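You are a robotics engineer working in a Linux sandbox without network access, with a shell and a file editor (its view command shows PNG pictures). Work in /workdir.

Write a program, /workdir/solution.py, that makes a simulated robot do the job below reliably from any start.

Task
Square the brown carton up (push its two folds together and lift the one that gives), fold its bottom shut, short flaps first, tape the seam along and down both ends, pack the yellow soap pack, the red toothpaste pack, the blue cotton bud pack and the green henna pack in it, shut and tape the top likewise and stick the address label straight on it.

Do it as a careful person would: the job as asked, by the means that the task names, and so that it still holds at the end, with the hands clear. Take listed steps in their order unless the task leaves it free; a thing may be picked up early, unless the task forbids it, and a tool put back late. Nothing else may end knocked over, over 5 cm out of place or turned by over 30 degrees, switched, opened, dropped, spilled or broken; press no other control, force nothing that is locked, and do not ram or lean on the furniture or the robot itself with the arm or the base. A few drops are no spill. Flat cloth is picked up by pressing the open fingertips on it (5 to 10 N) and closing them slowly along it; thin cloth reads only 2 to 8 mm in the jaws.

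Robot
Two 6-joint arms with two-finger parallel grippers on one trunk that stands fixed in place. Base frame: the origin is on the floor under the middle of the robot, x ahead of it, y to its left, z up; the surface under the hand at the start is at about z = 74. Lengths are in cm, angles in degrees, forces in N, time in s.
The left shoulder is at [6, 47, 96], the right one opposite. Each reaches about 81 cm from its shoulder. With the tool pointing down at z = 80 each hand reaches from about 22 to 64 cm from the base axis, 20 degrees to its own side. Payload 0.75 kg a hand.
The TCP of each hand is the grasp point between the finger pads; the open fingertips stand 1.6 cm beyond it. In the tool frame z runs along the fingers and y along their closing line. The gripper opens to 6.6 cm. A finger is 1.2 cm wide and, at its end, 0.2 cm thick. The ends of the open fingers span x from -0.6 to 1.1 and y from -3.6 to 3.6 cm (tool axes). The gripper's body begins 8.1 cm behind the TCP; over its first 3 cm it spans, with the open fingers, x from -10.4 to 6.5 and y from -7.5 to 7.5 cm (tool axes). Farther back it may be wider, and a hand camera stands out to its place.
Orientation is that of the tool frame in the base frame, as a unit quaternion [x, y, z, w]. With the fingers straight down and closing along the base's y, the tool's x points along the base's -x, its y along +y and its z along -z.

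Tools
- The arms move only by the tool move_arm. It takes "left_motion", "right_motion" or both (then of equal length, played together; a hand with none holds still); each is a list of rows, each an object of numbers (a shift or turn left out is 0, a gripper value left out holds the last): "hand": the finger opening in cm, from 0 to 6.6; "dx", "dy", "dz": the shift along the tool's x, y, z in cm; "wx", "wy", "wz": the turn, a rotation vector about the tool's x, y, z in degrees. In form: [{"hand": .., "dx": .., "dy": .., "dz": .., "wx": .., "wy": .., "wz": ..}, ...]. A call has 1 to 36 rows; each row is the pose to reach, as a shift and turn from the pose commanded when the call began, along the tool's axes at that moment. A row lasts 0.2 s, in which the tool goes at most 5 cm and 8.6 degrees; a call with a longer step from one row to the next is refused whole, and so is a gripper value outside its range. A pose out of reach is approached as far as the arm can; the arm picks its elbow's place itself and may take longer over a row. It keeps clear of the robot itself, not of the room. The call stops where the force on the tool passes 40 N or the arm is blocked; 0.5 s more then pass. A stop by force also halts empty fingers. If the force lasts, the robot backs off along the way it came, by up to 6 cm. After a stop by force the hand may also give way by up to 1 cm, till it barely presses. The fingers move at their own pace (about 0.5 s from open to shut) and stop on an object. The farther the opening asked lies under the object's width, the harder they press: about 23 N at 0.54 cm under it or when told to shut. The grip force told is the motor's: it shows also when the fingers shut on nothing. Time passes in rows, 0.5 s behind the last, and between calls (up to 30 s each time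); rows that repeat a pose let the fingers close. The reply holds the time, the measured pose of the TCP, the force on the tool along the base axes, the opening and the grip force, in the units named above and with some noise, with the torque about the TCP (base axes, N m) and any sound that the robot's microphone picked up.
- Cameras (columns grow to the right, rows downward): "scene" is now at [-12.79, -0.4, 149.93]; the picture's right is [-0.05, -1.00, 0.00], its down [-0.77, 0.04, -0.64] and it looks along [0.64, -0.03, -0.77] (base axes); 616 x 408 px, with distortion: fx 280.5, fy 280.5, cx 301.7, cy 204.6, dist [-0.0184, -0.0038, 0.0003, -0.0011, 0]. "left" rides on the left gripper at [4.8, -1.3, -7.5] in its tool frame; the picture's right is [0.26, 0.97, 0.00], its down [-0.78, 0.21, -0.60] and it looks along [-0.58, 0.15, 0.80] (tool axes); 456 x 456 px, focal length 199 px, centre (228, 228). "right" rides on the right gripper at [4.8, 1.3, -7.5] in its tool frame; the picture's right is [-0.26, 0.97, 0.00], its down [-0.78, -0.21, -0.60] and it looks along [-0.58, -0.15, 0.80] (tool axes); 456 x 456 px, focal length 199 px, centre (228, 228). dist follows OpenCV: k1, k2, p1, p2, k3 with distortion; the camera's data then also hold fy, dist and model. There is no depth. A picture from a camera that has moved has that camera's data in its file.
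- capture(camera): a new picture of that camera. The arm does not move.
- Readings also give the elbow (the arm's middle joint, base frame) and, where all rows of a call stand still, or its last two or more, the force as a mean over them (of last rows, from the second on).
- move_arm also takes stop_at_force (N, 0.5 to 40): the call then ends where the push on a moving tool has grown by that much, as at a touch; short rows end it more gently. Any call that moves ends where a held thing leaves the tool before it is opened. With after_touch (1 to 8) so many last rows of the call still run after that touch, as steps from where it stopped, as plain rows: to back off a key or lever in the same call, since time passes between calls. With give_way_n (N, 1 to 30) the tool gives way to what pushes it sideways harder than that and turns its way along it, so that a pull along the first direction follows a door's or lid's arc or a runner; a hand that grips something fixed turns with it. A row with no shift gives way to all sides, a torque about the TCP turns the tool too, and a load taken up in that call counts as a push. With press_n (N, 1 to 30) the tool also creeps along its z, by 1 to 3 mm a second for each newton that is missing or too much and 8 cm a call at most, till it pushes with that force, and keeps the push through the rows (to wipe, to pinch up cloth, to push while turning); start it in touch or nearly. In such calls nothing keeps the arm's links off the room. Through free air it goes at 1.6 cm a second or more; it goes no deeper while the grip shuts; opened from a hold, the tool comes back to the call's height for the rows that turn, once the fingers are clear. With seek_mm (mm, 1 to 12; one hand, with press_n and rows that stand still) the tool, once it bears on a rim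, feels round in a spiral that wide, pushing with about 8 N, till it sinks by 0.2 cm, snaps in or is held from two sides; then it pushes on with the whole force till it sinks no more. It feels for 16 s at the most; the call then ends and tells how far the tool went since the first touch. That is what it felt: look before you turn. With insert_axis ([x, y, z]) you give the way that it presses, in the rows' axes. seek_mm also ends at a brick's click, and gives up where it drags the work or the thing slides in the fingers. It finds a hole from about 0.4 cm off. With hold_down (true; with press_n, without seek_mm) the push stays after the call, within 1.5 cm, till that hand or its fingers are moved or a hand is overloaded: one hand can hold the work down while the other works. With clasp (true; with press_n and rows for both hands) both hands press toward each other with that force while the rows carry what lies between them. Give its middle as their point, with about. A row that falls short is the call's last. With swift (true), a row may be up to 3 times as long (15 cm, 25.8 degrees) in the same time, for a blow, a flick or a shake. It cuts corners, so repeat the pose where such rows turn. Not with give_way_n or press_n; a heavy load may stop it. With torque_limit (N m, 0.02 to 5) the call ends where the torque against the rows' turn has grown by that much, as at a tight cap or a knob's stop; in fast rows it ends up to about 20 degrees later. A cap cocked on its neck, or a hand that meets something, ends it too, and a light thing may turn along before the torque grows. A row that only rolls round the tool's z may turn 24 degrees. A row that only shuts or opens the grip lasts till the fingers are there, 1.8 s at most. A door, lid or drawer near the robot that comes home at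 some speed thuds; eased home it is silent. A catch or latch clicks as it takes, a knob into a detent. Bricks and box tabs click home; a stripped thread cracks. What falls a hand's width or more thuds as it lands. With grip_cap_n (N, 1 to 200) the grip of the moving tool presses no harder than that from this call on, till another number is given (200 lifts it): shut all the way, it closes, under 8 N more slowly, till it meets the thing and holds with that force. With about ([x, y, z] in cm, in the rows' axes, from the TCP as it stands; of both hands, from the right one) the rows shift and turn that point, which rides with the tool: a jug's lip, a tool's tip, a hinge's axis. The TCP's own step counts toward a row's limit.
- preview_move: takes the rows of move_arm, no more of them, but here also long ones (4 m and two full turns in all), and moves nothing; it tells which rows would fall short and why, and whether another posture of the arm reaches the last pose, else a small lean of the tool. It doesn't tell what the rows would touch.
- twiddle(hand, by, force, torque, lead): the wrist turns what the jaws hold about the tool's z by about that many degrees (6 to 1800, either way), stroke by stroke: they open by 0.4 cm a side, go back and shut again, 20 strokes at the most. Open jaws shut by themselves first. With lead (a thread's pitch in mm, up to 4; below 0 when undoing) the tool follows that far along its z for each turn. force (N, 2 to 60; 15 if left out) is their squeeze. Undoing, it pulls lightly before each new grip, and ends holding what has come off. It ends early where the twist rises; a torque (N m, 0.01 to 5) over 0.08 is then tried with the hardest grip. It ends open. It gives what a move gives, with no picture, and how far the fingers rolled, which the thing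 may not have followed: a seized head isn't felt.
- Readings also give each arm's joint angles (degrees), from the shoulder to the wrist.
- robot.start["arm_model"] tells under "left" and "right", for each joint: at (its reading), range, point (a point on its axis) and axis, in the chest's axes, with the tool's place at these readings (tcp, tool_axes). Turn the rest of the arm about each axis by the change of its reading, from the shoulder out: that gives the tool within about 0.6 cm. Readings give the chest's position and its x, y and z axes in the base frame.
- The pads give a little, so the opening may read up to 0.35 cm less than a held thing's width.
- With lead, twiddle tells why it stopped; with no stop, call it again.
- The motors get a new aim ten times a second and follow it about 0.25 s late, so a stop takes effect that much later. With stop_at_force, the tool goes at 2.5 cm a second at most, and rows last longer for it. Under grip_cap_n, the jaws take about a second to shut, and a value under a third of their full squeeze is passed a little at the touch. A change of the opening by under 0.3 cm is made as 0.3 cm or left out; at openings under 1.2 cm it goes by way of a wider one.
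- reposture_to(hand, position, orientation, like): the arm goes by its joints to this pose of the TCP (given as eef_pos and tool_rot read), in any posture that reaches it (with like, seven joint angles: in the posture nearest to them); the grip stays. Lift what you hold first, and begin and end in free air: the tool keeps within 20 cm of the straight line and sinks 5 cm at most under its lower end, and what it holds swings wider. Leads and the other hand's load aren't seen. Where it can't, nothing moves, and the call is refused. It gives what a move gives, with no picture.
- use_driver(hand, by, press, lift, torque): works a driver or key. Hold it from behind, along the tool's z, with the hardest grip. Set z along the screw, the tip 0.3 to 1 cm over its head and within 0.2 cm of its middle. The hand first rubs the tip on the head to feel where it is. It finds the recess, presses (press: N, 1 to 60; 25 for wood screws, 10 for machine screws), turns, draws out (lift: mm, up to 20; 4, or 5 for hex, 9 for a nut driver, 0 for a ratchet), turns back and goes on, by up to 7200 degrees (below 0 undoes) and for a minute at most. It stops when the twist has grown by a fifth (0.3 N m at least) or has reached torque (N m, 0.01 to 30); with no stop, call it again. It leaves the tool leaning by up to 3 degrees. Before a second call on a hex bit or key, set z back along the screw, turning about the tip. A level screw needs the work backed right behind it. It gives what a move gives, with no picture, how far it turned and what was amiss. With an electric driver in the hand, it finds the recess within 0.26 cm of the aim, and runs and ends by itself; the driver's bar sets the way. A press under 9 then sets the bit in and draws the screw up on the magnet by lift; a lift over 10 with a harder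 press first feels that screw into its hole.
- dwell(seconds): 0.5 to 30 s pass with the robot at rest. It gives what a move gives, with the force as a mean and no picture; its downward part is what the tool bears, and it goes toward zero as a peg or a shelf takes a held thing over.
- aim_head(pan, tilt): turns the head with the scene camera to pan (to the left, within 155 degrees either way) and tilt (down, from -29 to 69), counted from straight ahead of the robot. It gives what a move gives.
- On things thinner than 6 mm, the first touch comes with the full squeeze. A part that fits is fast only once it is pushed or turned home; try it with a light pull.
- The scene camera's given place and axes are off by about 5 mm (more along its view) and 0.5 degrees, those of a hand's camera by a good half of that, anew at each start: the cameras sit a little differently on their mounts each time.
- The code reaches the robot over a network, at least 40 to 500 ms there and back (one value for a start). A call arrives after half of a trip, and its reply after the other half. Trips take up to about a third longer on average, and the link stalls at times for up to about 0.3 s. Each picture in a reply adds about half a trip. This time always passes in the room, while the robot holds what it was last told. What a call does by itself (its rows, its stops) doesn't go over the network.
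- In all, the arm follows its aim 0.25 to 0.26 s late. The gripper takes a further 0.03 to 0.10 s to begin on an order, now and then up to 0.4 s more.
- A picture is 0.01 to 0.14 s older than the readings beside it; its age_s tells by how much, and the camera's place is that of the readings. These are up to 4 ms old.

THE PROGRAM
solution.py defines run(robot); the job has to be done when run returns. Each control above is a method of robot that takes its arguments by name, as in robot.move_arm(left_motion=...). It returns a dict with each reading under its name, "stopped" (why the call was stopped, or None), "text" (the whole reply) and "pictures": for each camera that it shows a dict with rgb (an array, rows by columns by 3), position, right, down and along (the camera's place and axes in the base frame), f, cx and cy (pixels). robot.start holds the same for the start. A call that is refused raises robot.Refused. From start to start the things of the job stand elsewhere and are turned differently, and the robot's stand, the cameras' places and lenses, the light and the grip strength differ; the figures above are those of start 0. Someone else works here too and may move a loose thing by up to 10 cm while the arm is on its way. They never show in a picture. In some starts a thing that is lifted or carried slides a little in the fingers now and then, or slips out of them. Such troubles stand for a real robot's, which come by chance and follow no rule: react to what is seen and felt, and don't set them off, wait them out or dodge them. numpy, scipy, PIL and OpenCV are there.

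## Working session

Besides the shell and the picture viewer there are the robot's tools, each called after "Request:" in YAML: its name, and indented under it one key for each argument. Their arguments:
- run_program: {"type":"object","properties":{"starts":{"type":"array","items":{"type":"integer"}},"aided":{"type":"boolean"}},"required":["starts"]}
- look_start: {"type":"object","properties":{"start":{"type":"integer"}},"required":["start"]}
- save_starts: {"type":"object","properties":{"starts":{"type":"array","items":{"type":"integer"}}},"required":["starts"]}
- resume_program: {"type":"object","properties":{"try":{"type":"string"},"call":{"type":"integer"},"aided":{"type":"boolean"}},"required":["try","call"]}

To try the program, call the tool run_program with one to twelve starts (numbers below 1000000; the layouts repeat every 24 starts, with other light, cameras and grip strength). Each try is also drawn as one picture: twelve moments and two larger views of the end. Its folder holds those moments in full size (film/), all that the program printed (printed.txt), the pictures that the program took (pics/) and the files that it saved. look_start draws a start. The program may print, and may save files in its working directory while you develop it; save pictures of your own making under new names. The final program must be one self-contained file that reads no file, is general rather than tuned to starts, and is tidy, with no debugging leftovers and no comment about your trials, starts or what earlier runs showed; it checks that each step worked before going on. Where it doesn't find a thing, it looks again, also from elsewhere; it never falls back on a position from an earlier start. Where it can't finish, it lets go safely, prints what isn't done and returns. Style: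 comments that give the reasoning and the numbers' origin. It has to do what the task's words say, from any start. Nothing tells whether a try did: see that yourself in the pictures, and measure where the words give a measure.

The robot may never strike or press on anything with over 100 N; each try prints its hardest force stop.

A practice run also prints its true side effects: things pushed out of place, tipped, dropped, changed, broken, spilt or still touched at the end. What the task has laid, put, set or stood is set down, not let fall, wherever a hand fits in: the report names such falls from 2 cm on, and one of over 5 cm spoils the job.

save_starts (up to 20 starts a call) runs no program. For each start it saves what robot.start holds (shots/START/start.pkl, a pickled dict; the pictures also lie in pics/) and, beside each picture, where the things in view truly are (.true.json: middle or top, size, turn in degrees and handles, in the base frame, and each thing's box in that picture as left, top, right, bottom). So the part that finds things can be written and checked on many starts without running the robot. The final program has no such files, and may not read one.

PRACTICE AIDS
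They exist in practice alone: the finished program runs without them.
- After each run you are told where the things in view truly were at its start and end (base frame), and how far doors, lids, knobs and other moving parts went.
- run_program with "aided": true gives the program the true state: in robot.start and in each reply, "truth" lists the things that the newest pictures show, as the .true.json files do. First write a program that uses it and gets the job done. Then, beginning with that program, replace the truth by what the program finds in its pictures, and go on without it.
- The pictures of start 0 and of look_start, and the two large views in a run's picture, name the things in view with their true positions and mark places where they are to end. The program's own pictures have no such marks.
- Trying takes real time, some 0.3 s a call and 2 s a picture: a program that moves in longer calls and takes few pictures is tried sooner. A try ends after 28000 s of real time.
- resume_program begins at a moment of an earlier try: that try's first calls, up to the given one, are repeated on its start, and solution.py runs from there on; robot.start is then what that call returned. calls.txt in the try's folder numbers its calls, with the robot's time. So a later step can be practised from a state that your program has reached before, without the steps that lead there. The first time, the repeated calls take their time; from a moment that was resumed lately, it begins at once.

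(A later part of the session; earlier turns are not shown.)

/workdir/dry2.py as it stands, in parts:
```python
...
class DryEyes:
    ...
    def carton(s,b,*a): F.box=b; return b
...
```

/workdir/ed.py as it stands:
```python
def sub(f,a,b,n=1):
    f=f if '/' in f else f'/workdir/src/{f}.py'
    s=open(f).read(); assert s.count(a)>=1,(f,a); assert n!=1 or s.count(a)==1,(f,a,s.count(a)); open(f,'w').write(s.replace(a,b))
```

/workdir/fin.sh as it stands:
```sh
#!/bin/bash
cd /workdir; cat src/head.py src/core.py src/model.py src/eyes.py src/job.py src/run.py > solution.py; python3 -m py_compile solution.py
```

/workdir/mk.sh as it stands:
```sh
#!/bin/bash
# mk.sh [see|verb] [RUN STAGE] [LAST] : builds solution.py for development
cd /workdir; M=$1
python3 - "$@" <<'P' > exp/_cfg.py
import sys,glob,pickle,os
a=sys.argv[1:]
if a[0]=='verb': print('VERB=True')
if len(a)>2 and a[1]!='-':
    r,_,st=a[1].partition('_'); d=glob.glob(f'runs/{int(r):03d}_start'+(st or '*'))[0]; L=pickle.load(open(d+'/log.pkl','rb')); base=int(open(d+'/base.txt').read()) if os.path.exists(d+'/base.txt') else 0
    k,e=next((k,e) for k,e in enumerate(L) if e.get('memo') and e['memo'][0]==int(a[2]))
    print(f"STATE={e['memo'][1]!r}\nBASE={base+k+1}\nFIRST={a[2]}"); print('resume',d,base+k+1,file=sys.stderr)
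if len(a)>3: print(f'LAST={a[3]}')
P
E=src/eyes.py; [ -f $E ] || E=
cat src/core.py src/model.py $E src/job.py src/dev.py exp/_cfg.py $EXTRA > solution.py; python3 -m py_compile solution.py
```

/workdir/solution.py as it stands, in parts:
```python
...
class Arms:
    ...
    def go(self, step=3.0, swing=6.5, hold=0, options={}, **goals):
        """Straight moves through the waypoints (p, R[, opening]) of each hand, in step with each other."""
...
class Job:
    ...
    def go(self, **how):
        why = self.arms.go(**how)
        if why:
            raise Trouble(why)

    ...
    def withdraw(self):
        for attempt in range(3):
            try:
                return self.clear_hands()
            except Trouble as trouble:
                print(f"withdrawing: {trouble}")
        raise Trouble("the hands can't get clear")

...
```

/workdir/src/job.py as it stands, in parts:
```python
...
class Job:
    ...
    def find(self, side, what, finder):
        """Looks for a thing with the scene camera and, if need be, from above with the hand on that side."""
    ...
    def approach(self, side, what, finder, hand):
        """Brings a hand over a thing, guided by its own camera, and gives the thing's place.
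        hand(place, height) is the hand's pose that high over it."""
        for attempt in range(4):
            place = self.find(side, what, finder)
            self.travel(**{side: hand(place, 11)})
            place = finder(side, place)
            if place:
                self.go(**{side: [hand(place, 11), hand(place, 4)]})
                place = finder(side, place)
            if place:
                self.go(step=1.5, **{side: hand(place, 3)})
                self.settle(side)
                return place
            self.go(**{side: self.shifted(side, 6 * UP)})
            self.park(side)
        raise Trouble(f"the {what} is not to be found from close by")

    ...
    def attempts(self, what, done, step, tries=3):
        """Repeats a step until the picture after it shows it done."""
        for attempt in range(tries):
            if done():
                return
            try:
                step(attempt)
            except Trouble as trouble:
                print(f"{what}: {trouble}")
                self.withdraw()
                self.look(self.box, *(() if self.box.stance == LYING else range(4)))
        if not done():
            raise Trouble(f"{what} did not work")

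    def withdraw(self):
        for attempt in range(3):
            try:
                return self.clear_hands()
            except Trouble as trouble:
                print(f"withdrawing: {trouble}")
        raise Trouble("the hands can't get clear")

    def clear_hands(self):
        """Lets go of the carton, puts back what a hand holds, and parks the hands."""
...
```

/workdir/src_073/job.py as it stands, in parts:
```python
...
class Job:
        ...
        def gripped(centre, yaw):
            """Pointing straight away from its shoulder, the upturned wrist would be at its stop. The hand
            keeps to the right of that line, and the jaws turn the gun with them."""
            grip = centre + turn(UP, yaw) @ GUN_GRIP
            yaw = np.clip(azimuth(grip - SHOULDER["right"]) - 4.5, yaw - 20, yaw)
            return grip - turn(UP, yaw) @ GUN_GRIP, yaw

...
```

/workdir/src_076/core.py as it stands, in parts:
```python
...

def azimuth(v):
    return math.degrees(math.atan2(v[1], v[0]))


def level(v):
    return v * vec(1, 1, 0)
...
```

```bash
cd /workdir && cat src/dev.py | head -150; cat dry2.py | head -80
```

```text
# ======== development only
import pickle, sys, zlib
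np.set_printoptions(precision=1, suppress=True, linewidth=200)
FULL={"soap":"yellow soap pack","toothpaste":"red toothpaste pack","cotton buds":"blue cotton bud pack","henna":"green henna pack"}
def fmt(b): return f"{b.stance[:3]} {b.x:.1f},{b.y:.1f} y{b.yaw:.0f} c{b.corner:.0f} f{'/'.join(f'{a:.0f}' for a in b.flaps)}"
def true_carton(truth,expected):
    T={t['name'][13:]:t for t in truth if t['name'].startswith('brown carton')}
    th=next(((180-T[n]['now'] if n[0]=='b' else T[n]['now']) for n in ('left wall','right wall','back wall') if n in T),None)
    seen=th is not None
    if not seen: th=expected.corner if expected.stance==LYING else 90
    w=vec(cos(th),0,sin(th)); U=vec(1,0,0); V=vec(0,1,0); P=[];Q=[]
    for n,t in T.items():
        k=n.split()
        if k[-1:]!=['flap']: continue
        m={'left':-11*U,'right':11*U,'front':-7.5*w,'back':7.5*w}[k[0]]; e=(4.8 if k[0] in('front','back') else 4.42)*(1 if k[1]=='top' else -1)
        out={'left':vec(-sin(th),0,cos(th)),'right':vec(sin(th),0,-cos(th)),'front':vec(0,0,-1),'back':vec(0,0,1)}[k[0]]
        ax=np.cross(V*np.sign(e),-out); p=m+e*V+0.175*out
        P+=[p+5*ax,p-5*ax]; Q+=[vec(*t['pivot'])+5*vec(*t['axis']),vec(*t['pivot'])-5*vec(*t['axis'])]
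    if '' in T and 'inside' in T:
        c=vec(*T['']['centre']); d=vec(*T['inside']['top'])-c; h=heading(T['']['yaw'])
        if len(P)>=4:
            M=Rot.align_vectors(np.array(Q)-np.mean(Q,0),np.array(P)-np.mean(P,0))[0].as_matrix(); h=h*np.sign(h@M[:,0])
        elif np.cross(h,d)[2]*0+(np.cross(UP,h)@d if d[2]<6 else -np.cross(UP,h)@d)*(1 if d[2]>0 else -1)<0: h=-h
        m=-7.5*w-vec(0,0,.175); P+=[m,m+vec(0,-4.2,7.65)]; Q+=[c,c+d]
        if len(P)<6: P+=[m+8*U,m-8*U]; Q+=[c+8*h,c-8*h]
    if len(P)<4:
        if 'back wall' in T and 'left wall' in T and th<5:
            a,b_=vec(*T['left wall']['centre']),vec(*T['back wall']['centre']); u=unit(level(b_-a)); m=a+3.5*u
            b=Carton(LYING,m[0],m[1],azimuth(u),th); b.tilt=0; b.unseen=''; return b
        return None
    P=np.array(P);Q=np.array(Q); R=Rot.align_vectors(Q-Q.mean(0),P-P.mean(0))[0].as_matrix(); c=Q.mean(0)-R@P.mean(0)
    u,v,n=R.T
    if abs(v[2])<0.5:
        m=c-7.5*R@w; b=Carton(LYING,m[0],m[1],azimuth(u),th); b.tilt=math.degrees(math.acos(min(1,n[2]))); b.unseen='' if seen else 'c'; return b
    s=1 if wrap(azimuth(u)-expected.yaw)**2<90**2 else -1
    end='top' if v[2]>0 else 'bottom'; L=np.cross(UP,s*u)@n>0
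    order=(('left','right') if s>0 else ('right','left'))+(('back','front') if L else ('front','back'))
    fl=[T[f'{o} {end} flap']['now'] if f'{o} {end} flap' in T else e for o,e in zip(order,expected.flaps)]
    a=R@w; k=(azimuth(a)-azimuth(s*u))%180
    b=Carton(UPRIGHT if v[2]>0 else INVERTED,c[0],c[1],expected.yaw+wrap(azimuth(s*u)-expected.yaw),k,fl); b.tilt=math.degrees(math.acos(min(1,abs(v[2])))); b.z=c[2]
    b.unseen=('' if seen else 'c')+''.join(str(i) for i,o in enumerate(order) if f'{o} {end} flap' not in T)
    return b
def true_gun(g,R):
    c=vec(*g['centre']); h=vec(*g['handles'][0])
    G=Rot.align_vectors([unit(c-h),-R[:,1]],[unit([9.4,1.7,0]),[0,1,0]],weights=[100,1])[0].as_matrix()
    return c+G@ROLLER,G
def ang(r): return ' '.join(f"{''.join(w[0] for w in t['name'].split()[2:])}{t['now']:.0f}" for t in sorted(r.get('truth',[]),key=lambda t:t['name']) if 'now' in t and (abs(t['now'])>1) and t['name'].split()[2:] not in (['back','wall'],['right','wall']))
def rel(job,side):
    b=true_carton(job.arms.last['truth'],job.box); d=job.where(side)-b.centre
    return vec(d@b.u,d@b.n,d[2]-4.8),job.arms.pose(side)[0]-job.arms.cmd[side][0]
class Spy(Eyes):
    def T(s): return {t['name']:t for t in s.arms.robot.truth}
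    def off(s,n,r,k=0):
        t=s.T().get(n)
        if r is None: print(f'   {n}: NONE')
        elif t and (np.linalg.norm(r[0]-t['centre'])>1.6 or abs(wrap(r[1]-t['yaw']-k,180))>s.tol or VERB): print(f"   {n[:9]} off {r[0]-t['centre']} {wrap(r[1]-t['yaw']-k,180):.0f}")
        return r
    tol=4
    def calibrate(s,shots,box):
        f=Eyes0.calibrate(s,shots,box); print(f'cal {f:.2f}',end=' '); return f
    def carton(s,expected,*a):
        b=Eyes0.carton(s,expected,*a); t=true_carton(s.T().values(),b) if s.T() else None; o=''
        if t: 
            d=np.r_[b.x-t.x,b.y-t.y]; bad=t.stance!=b.stance or np.abs(d).max()>1.2 or abs(b.yaw-t.yaw)>2.5 or abs(b.corner-t.corner)>4 or (b.stance!=LYING and np.abs(np.minimum(b.flaps,92)-np.minimum(t.flaps,92)).max()>12) or t.tilt>2.5
            o=f' TRUE {fmt(t)} t{t.tilt:.0f}' if bad else f' {d}'
        if not QUIET or 'TRUE' in o: print('  ',fmt(b)+o)
        return b
    def still_there(s,box):
        r=Eyes0.still_there(s,box); t=true_carton(s.T().values(),box) if s.T() else None
        if t and r!=t.near(box,1.5,4): print('   still_there',r,'TRUE',fmt(t))
        return r
    def pack(s,name,cam,near=None): s.tol=4 if near else 16; return s.off(FULL[name],Eyes0.pack(s,name,cam,near))
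    def gun(s,cam,near=None): s.tol=3; return s.off('red tape gun',Eyes0.gun(s,cam,near))
    def label(s,cam,near=None): s.tol=3; return s.off('address label',Eyes0.label(s,cam,near),90)
    def taped(s,box):
        r=Eyes0.taped(s,box)
        if min(box.flaps[2:])>80:
            v=s.latest; w=np.array([box.top-(LENGTH/2+CARD)*box.u-d*UP for d in np.arange(0.5,7,.5)])
            print('tail',''.join('#' if a>.5 else '.' for a in sample(v.evidence(tape=1,yellow=1),v.pixels(w[:,None]+np.arange(-1,1.1,.5)[:,None]*box.n)).mean(1)),int(r),end=' ')
        return r
    def label_on(s,box):
        r=Eyes0.label_on(s,box)
        if r and not hasattr(s,'told'): s.told=1; print('label',np.round([(r[0]-box.top)@box.u,(r[0]-box.top)@box.n,r[1]-box.yaw],1))
        return r
    def held_gun(s,*a):
        r=Eyes0.held_gun(s,*a)
        if r is None: print('   gun not in hand')
        elif VERB: print('   roller',r[0])
        return r
Eyes0=Eyes; Eyes=Spy
class Log:
    def __init__(s,robot): s.r=robot; s.start=robot.start; s.Refused=robot.Refused; s.log=[]; s.job=None; s.memo=None; s.truth=[]
    def __getattr__(s,n):
        f=getattr(s.r,n)
        def g(**k):
            before=dict(s.job.arms.cmd) if s.job else None
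            r=f(**k); s.truth=r.get('truth',[])
            e={a:b for a,b in r.items() if a not in('pictures','text')}
            fr=sys._getframe(1); st=[]
            while fr: st.append((fr.f_code.co_name,fr.f_lineno)); fr=fr.f_back
            e.update(bias=dict(s.job.arms.bias) if s.job else None,offset=dict(s.job.arms.offset) if s.job else None,error=getattr(s.job.eyes,'error',None) if s.job else None,white=dict(getattr(s.job.eyes,'white',{})) if s.job else None,call=n,args=k,cmd0=before,memo=s.memo,stack=st[:9]); s.memo=None
            if n=='capture':
                e['pic']=dict(r['pictures'][k['camera']]); e['cmd0']=before
                if not FAKE: e['pic']['rgb']=cv2.imencode('.png',e['pic']['rgb'])[1].tobytes()
                fr=sys._getframe(1)
                while fr:
                    if 'expected' in fr.f_locals and fr.f_locals['expected'] is not None: b=fr.f_locals['expected']; e['expected']=(b.stance,b.x,b.y,b.yaw,b.corner,b.flaps); break
                    fr=fr.f_back
            if r.get('heard') and VERB: print(f"{BASE+len(s.log)+1}:"+''.join(w.strip()[0] for w in str(r['heard']).split(',')),end=' ')
            s.log.append(e)
            return r
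        return g
QUIET=True; FAKE=False; VERB=False; BASE=0; FIRST=0; LAST=99; STATE=None
def enc(v):
    if isinstance(v,Carton): return ('C',v.stance,float(v.x),float(v.y),float(v.yaw),float(v.corner),tuple(map(float,v.flaps)))
    if isinstance(v,np.ndarray): return ('B',v.shape,zlib.compress(np.packbits(v).tobytes())) if v.dtype==bool else ('A',v.tolist())
    if isinstance(v,dict): return ('D',{k:enc(x) for k,x in v.items()})
    if isinstance(v,(tuple,list)): return ('T',[enc(x) for x in v])
    return ('V',v.item() if isinstance(v,np.generic) else v)
def dec(v):
    if v[0]=='B': return np.unpackbits(np.frombuffer(zlib.decompress(v[2]),np.uint8))[:v[1][0]*v[1][1]].reshape(v[1])>0
    return Carton(*v[1:]) if v[0]=='C' else np.array(v[1]) if v[0]=='A' else {k:dec(x) for k,x in v[1].items()} if v[0]=='D' else tuple(dec(x) for x in v[1]) if v[0]=='T' else v[1]
def run(robot):
    L=Log(robot)
    if STATE: Eyes.__init__=lambda s,arms: setattr(s,'arms',arms)
    job=Job(L); L.job=job
    if STATE:
        S=dec(STATE); job.arms.cmd=S.pop('cmd'); job.arms.sent=dict(job.arms.cmd); job.arms.__dict__.update(S.pop('arms',{})); job.eyes.__dict__.update(S.pop('eyes')); job.__dict__.update(S); open('base.txt','w').write(str(BASE))
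    try:
        for i,(name,f) in enumerate(job.steps()):
            if i<FIRST: continue
            if i>FIRST or i==0:
                if i:
                    S={k:v for k,v in job.__dict__.items() if k not in('robot','arms','eyes')}; S['cmd']=job.arms.cmd; S['arms']={k:getattr(job.arms,k) for k in('sent','bias','drag','offset')}
                    S['eyes']={k:v for k,v in job.eyes.__dict__.items() if k not in ('arms','latest')}
                    L.memo=(i,enc(S)); job.arms.last=L.dwell(seconds=0.5)
            if i>LAST: break
            if STATE and i==FIRST: job.look()
            print(f"#{i}@{BASE+len(L.log)}",end=' ')
            f()
        print('DONE')
    except Trouble as t: print('FAILED',str(t)[:200])
    except Exception as t:
        import traceback; print(''.join(traceback.format_tb(t.__traceback__)[-2:]),repr(t)[:300])
    finally:
        if not FAKE: pickle.dump(L.log,open('log.pkl','wb'))
#!/usr/bin/env python3
"""dry2.py START [first last] : whole job on a kinematic stand-in; reports reach, joint margins, near misses"""
import sys,pickle,glob,json,numpy as np,math,linecache
from scipy.spatial.transform import Rotation as Rot
from dry import hand_points
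G={}; exec(compile(open('/workdir/solution.py').read(),'solution.py','exec'),G); G['FAKE']=True
globals().update({k:G[k] for k in 'vec Carton LYING INVERTED UPRIGHT turn UP aim ROLLER arm_postures JOINT_LO JOINT_HI angle_between FULL PACKS wrap heading'.split()})
S=int(sys.argv[1]); T={}
for f in glob.glob(f'/workdir/shots/{S}/pics/*.true.json'):
    d=json.load(open(f)); d=d if isinstance(d,list) else d.get('things',d)
    for t in d: T[t['name']]=t
lab=T['address label']; gy=lab['yaw']+90
GUN=(vec(*lab['centre'])+turn(UP,gy)@vec(-3.2,13.8,-4.6),gy)
OFF,H=vec(12.5,3.5,14.2),aim(0,38,180).T
GP=np.array([(3.6+5.3*G['cos'](a),1+5.3*G['sin'](a),z) for a in range(0,360,20) for z in (-2.9,2.9)]+[(x,y,z) for x in (-15,-11,-7) for y in (-2.9,-.7) for z in (-1.5,1.5)]+[(x,y,z) for x in (4,7,10,13) for y in (-4.6,-3,-0.7) for z in (-2.9,2.9)])
class DryEyes:
    def __init__(s,arms): G['Eyes0'].__init__(s,arms)
    def table_edge(s):
        b=T.get('beige parts board',dict(centre=[48.8,25.8],yaw=90)); e=b['centre'][0]-(21.5 if abs(b['yaw'])>45 else 12)
        F.boxes['leaflet']=(vec(e+49,3,88),(3,20,15),turn([0,1,0],17)); s.edge=e; return e
    def flat_carton(s):
        s.table_edge(); t=T.get('brown carton',dict(centre=[45,4],yaw=-90)); return s.carton(Carton(LYING,*t['centre'][:2],t['yaw'],2))
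    def carton(s,b,*a): F.box=b; return b
    def gun(s,cam,near=None): return GUN
    def held_gun(s,*a): F.carry=OFF+(GP-ROLLER)@H.T; return OFF,H
    def pack(s,n,cam,near=None):
        t=T[FULL[n]]; F.width=PACKS[n][1]
        if near: F.boxes.pop(n[:4],0)
        return vec(*t['centre']),wrap(t['yaw']+30,180)-30,PACKS[n][:3]
    def taped(s,b): return min(b.flaps)>85
    def label_on(s,b): return (b.top,b.yaw) if getattr(s,'n',0) is 1 else None
    def held_label(s,*a): s.n=1; return True
    def label(s,cam,near=None): return vec(*lab['centre']),gy
    def __getattr__(s,n):
        if n=='KEEP' or n.startswith('__'): raise AttributeError
        return lambda *a,**k: True
class Fake:
    class Refused(Exception): pass
    def __init__(s):
        s.start=pickle.load(open(f'/workdir/shots/{S}/start.pkl','rb')); s.t=0; s.box=None; s.carry=None; s.width=0
        s.cmd={k:(vec(*s.start[k+'_eef_pos']),Rot.from_quat(s.start[k+'_tool_rot']).as_matrix()) for k in('left','right')}
        s.q={k:np.delete(np.array(s.start[k+'_joint angles']),2) for k in s.cmd}; s.g={k:6.6 for k in s.cmd}
        I=np.eye(3); R=turn(UP,gy)
        s.boxes=dict(table=(vec(0,0,64),(200,200,10),I),platform=(vec(0,0,73),(17,60,10),I),roll=(GUN[0]+R@vec(3.6,1,0),(5,5,2.9),R),handle=(GUN[0]+R@vec(-9,-1.8,0),(6.5,1.2,1.5),R),feeder=(vec(*lab['centre'])+R@vec(3,0,-4),(5.5,5,4),R))
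        for n,f in FULL.items(): t=T[f]; s.boxes[n[:4]]=(vec(*t['centre']),np.array(t['size'])/2,turn(UP,t['yaw']))
    def reply(s):
        r=dict(stopped=None,t=s.t)
        for k,(p,R) in s.cmd.items():
            r[k+'_eef_pos']=list(p); r[k+'_tool_rot']=list(Rot.from_matrix(R).as_quat()); r[k+'_joint angles']=list(np.insert(s.q[k],2,0)); r[k+'_opening']=max(s.g[k],s.width if k=='left' else 2.1 if s.g[k]==0 else 0)
        r['heard']='rip snap'
        return r
    def dwell(s,seconds): return s.reply()
    def aim_head(s,**k): return s.reply()
    def reposture_to(s,hand,position,orientation,like):
        q=np.delete(np.array(like),2); print(f'      repost {hand} dq={np.round(q-s.q[hand])} {s.at()[0]}')
        s.cmd[hand]=(np.array(position),Rot.from_quat(orientation).as_matrix()); s.q[hand]=q; s.t+=3; return s.reply()
    def at(s):
        fr=sys._getframe(2); st=[]
        while fr: st.append((fr.f_code.co_name,fr.f_lineno)); fr=fr.f_back
        free=any(n=='travel' for n,_ in st); n,l=next((n,l) for n,l in st if n not in('g','play','go','travel','repost','park','settle','move_arm','reposture_to','call'))
        return f"{n}:{l-OFFSET}{'T' if free else ''}",free
    def move_arm(s,**kw):
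        out=[]; clouds={}; where,free=s.at()
        n=max(len(v) for k,v in kw.items() if k.endswith('_motion')); s.t+=0.2*n+1
        boxes=dict(s.boxes); pan=s.box.panels() if s.box else []
        for k in s.cmd:
            rows=kw.get(k+'_motion'); p0,R0=s.cmd[k]
            HP=lambda: np.r_[hand_points(s.g[k]),s.carry if k=='right' and s.carry is not None else np.zeros((0,3))]
            if not rows: clouds[k]=[p0+HP()@R0.T]*n; continue
            spare=99; marg=999; pitch=999; jump=0; low={}; clouds[k]=[]; pp,RR=p0,R0
            for r in rows:
                p=p0+R0@np.array([r.get(a,0) for a in('dx','dy','dz')]); R=R0@Rot.from_rotvec([r.get(a,0) for a in('wx','wy','wz')],degrees=True).as_matrix()
                if max(np.linalg.norm(p-pp)/5,angle_between(R,RR)/8.6)>(3 if kw.get('swift') else 1): out.append('STEP TOO LONG')
                pp,RR=p,R; s.g[k]=r.get('hand',s.g[k])
                if k=='right' and s.g[k]>4: s.carry=None
                both,sp=arm_postures(k,p,R); q=min(both,key=lambda q:np.abs(q-s.q[k]).sum())
                spare=min(spare,sp); m=np.minimum(q-JOINT_LO,JOINT_HI-q)
                if m.min()<marg: marg=m.min(); mj=m.argmin()+1
                pitch=min(pitch,abs(q[4])); jump=max(jump,np.abs(q-s.q[k]).max()); s.q[k]=q
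                P=p+HP()@R.T; clouds[k].append(P); Q=P if free else P[16:]
```

```bash
cd /workdir && cat > src/head.py <<'E'
"""Sets up a flat carton, tapes its bottom, packs it, tapes its top and labels it.

The arms' readings are off by a centimetre or more, so the cameras and the joints are first calibrated on the
flat carton. From then on a model of the carton's walls and flaps is fitted to a scene picture after each step:
that tells whether the step worked, and where the next one has to go. Packs, tape gun and label are found by
colour and shape, and once more by the hand's camera just before they are gripped.

Lengths are in cm, angles in degrees and forces in N, in the base frame unless said otherwise."""
E
cat > src/run.py <<'E'


def run(robot):
    job = Job(robot)
    steps = job.steps()
    for k, (_, step) in enumerate(steps):
        try:
            step()
        except Exception as error:      # whatever the cause, the hands must let go and get clear
            print(f"Giving up: {error}. Not done: {', '.join(what for what, _ in steps[k:])}.")
            with suppress(Trouble):
                job.withdraw()
            return
    print("The carton is packed, taped and labelled.")
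E
./mk.sh see && python3 -W ignore dry2.py 11 2>&1 | tail -40; python3 -m pyflakes solution.py 2>&1 | head
```

```text
   put_gun_back:614 r table=0.5
#5@138       repost right dq=[  6.   1.   6. -11. -19. -28.] step:722T
      repost right dq=[  4.   1.   4.  -7. -11. -16.] step:722T
      repost right dq=[ -9.  -6.  -5.  25.  32. -20.] step:732T
#6@152       repost left dq=[ 10.   9.  -8. -36. -24.   4.] step:752T
      repost left dq=[  3.   3.  -3. -10.  -7.   1.] step:752T
   step:752T HANDS 3.5
      repost left dq=[-8. -8.  7. 34. 25. -2.] step:756T
      repost left dq=[-2. -3.  2. 10.  7. -1.] step:756T
   step:808 l sp1.8
   step:815 l sp1.5
   step:808 l sp1.9
   step:815 l sp1.6
#7@219       repost right dq=[  7.   5.   9. -21. -30.  10.] step:450T
   step:456 r handle=0.4
      repost right dq=[ -6.   1. -14.  21.  32. -12.] step:457T
   fold_top_short_flaps:502T r CARTON=2.3
      repost right dq=[ -3. -16.  27. -20. -32.  19.] fold_long_flaps:485T
   fold_long_flaps:485T l CARTON=2.1
      repost left dq=[-15.  10. -12. -28. -34.  13.] fold_long_flaps:485T
      repost left dq=[ -9. -14.  12.  32.  30. -24.] step:537T
      repost right dq=[-15.  -1. -10.  33.  29. -27.] step:537T
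   jaws:98 r handle=-0.7
   take_gun:571 r handle=-0.4
   take_gun:572T r roll=1.5 handle=1.6
   lay_strip:678 HANDS 2.1
   lay_strip:679 HANDS 2.2
      repost left dq=[-11.   9. -21. -37. -35.  10.] lay_strip:680T
   lay_strip:681 HANDS 3.6
      repost left dq=[-12. -15.   8.  35.  24. -29.] step:701T
   put_gun_back:610 r table=-0.4
   jaws:98 r table=-0.4 handle=0.2
   put_gun_back:614 r table=0.5
#8@297       repost right dq=[ 15.   1.  11. -35. -29.  30.] step:450T
   step:452 r jmp21
      repost left dq=[-2. -1.  0. -4.  2.  5.] step:457T
      repost right dq=[ -4.  -8.   2.  31.  30. -18.] step:457T
      repost right dq=[  2.  -2.  51.  11. -86.  81.] take_label:842
DONE
time 906.8
python3.13: No module named pyflakes
```

```bash
cd /workdir && ./fin.sh && python3 - <<'P'
import ast,re,collections
src=open('solution.py').read()
t=ast.parse(src)
defs=set()
for n in ast.walk(t):
    if isinstance(n,(ast.FunctionDef,ast.ClassDef)): defs.add(n.name)
    if isinstance(n,ast.Name) and isinstance(n.ctx,ast.Store): defs.add(n.id)
    if isinstance(n,ast.Attribute) and isinstance(n.ctx,ast.Store): defs.add(n.attr)
    if isinstance(n,ast.alias): defs.add(n.asname or n.name)
    if isinstance(n,ast.arg): defs.add(n.arg)
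loads=collections.Counter()
for n in ast.walk(t):
    if isinstance(n,ast.Name) and isinstance(n.ctx,ast.Load): loads[n.id]+=1
    if isinstance(n,ast.Attribute) and isinstance(n.ctx,ast.Load): loads[n.attr]+=1
print('never loaded',[d for d in defs if not loads[d]])
# per-function unused locals / args
for f in ast.walk(t):
    if isinstance(f,ast.FunctionDef):
        st={n.id for n in ast.walk(f) if isinstance(n,ast.Name) and isinstance(n.ctx,ast.Store)}|{a.arg for a in f.args.args}
        ld={n.id for n in ast.walk(f) if isinstance(n,ast.Name) and isinstance(n.ctx,ast.Load)}
        u=st-ld-{'_','self'}
        if u: print(f.name,f.lineno,u)
print(max(len(l) for l in src.splitlines()), len(src.splitlines()), sum(len(l)>140 for l in src.splitlines()))
P
grep -n -i -E "\bstart [0-9]|run [0-9]|trial|earlier run|tried|debug" solution.py; ./mk.sh see; tail -3 solution.py; cat exp/_cfg.py
```

```text
never loaded ['azimuth', '__init__', '_']
approach 1036 {'attempt'}
withdraw 1073 {'attempt'}
take_gun 1456 {'attempt'}
take_pack 1664 {'attempt'}
step 1281 {'attempt'}
step 1321 {'attempt'}
step 1339 {'attempt'}
step 1423 {'attempt'}
step 1595 {'attempt'}
step 1614 {'attempt'}
step 1642 {'attempt'}
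step 1762 {'attempt'}
148 1822 3
777:        # Upright and open, or bottom up and shut, it has nearly the same outline, so both are always tried.
        import traceback; print(''.join(traceback.format_tb(t.__traceback__)[-2:]),repr(t)[:300])
    finally:
        if not FAKE: pickle.dump(L.log,open('log.pkl','wb'))
```

```bash
cd /workdir && python3 - <<'P'
from ed import sub
sub('core','''def azimuth(v):
    return math.degrees(math.atan2(v[1], v[0]))


''','')
s=open('src/dev.py').read()
s=s.replace("FULL={","def azimuth(v): return math.degrees(math.atan2(v[1], v[0]))\nFULL={",1)
open('src/dev.py','w').write(s)
sub('job','''        for attempt in range(4):
            place = self.find(''','''        for _ in range(4):
            place = self.find(''')
sub('job','''        for attempt in range(3):
            try:
                return self.clear_hands()''','''        for _ in range(3):
            try:
                return self.clear_hands()''')
sub('job','''        for attempt in range(3):
            place = self.approach("right"''','''        for _ in range(3):
            place = self.approach("right"''')
sub('job','''        for attempt in range(3):
            place = self.approach("left"''','''        for _ in range(3):
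            place = self.approach("left"''')
sub('job','''        """Repeats a step until the picture after it shows it done."""''','''        """Repeats step(number of the attempt) until the picture after it shows it done."""''')
P
./mk.sh see && echo ok
```

```text
ok
```

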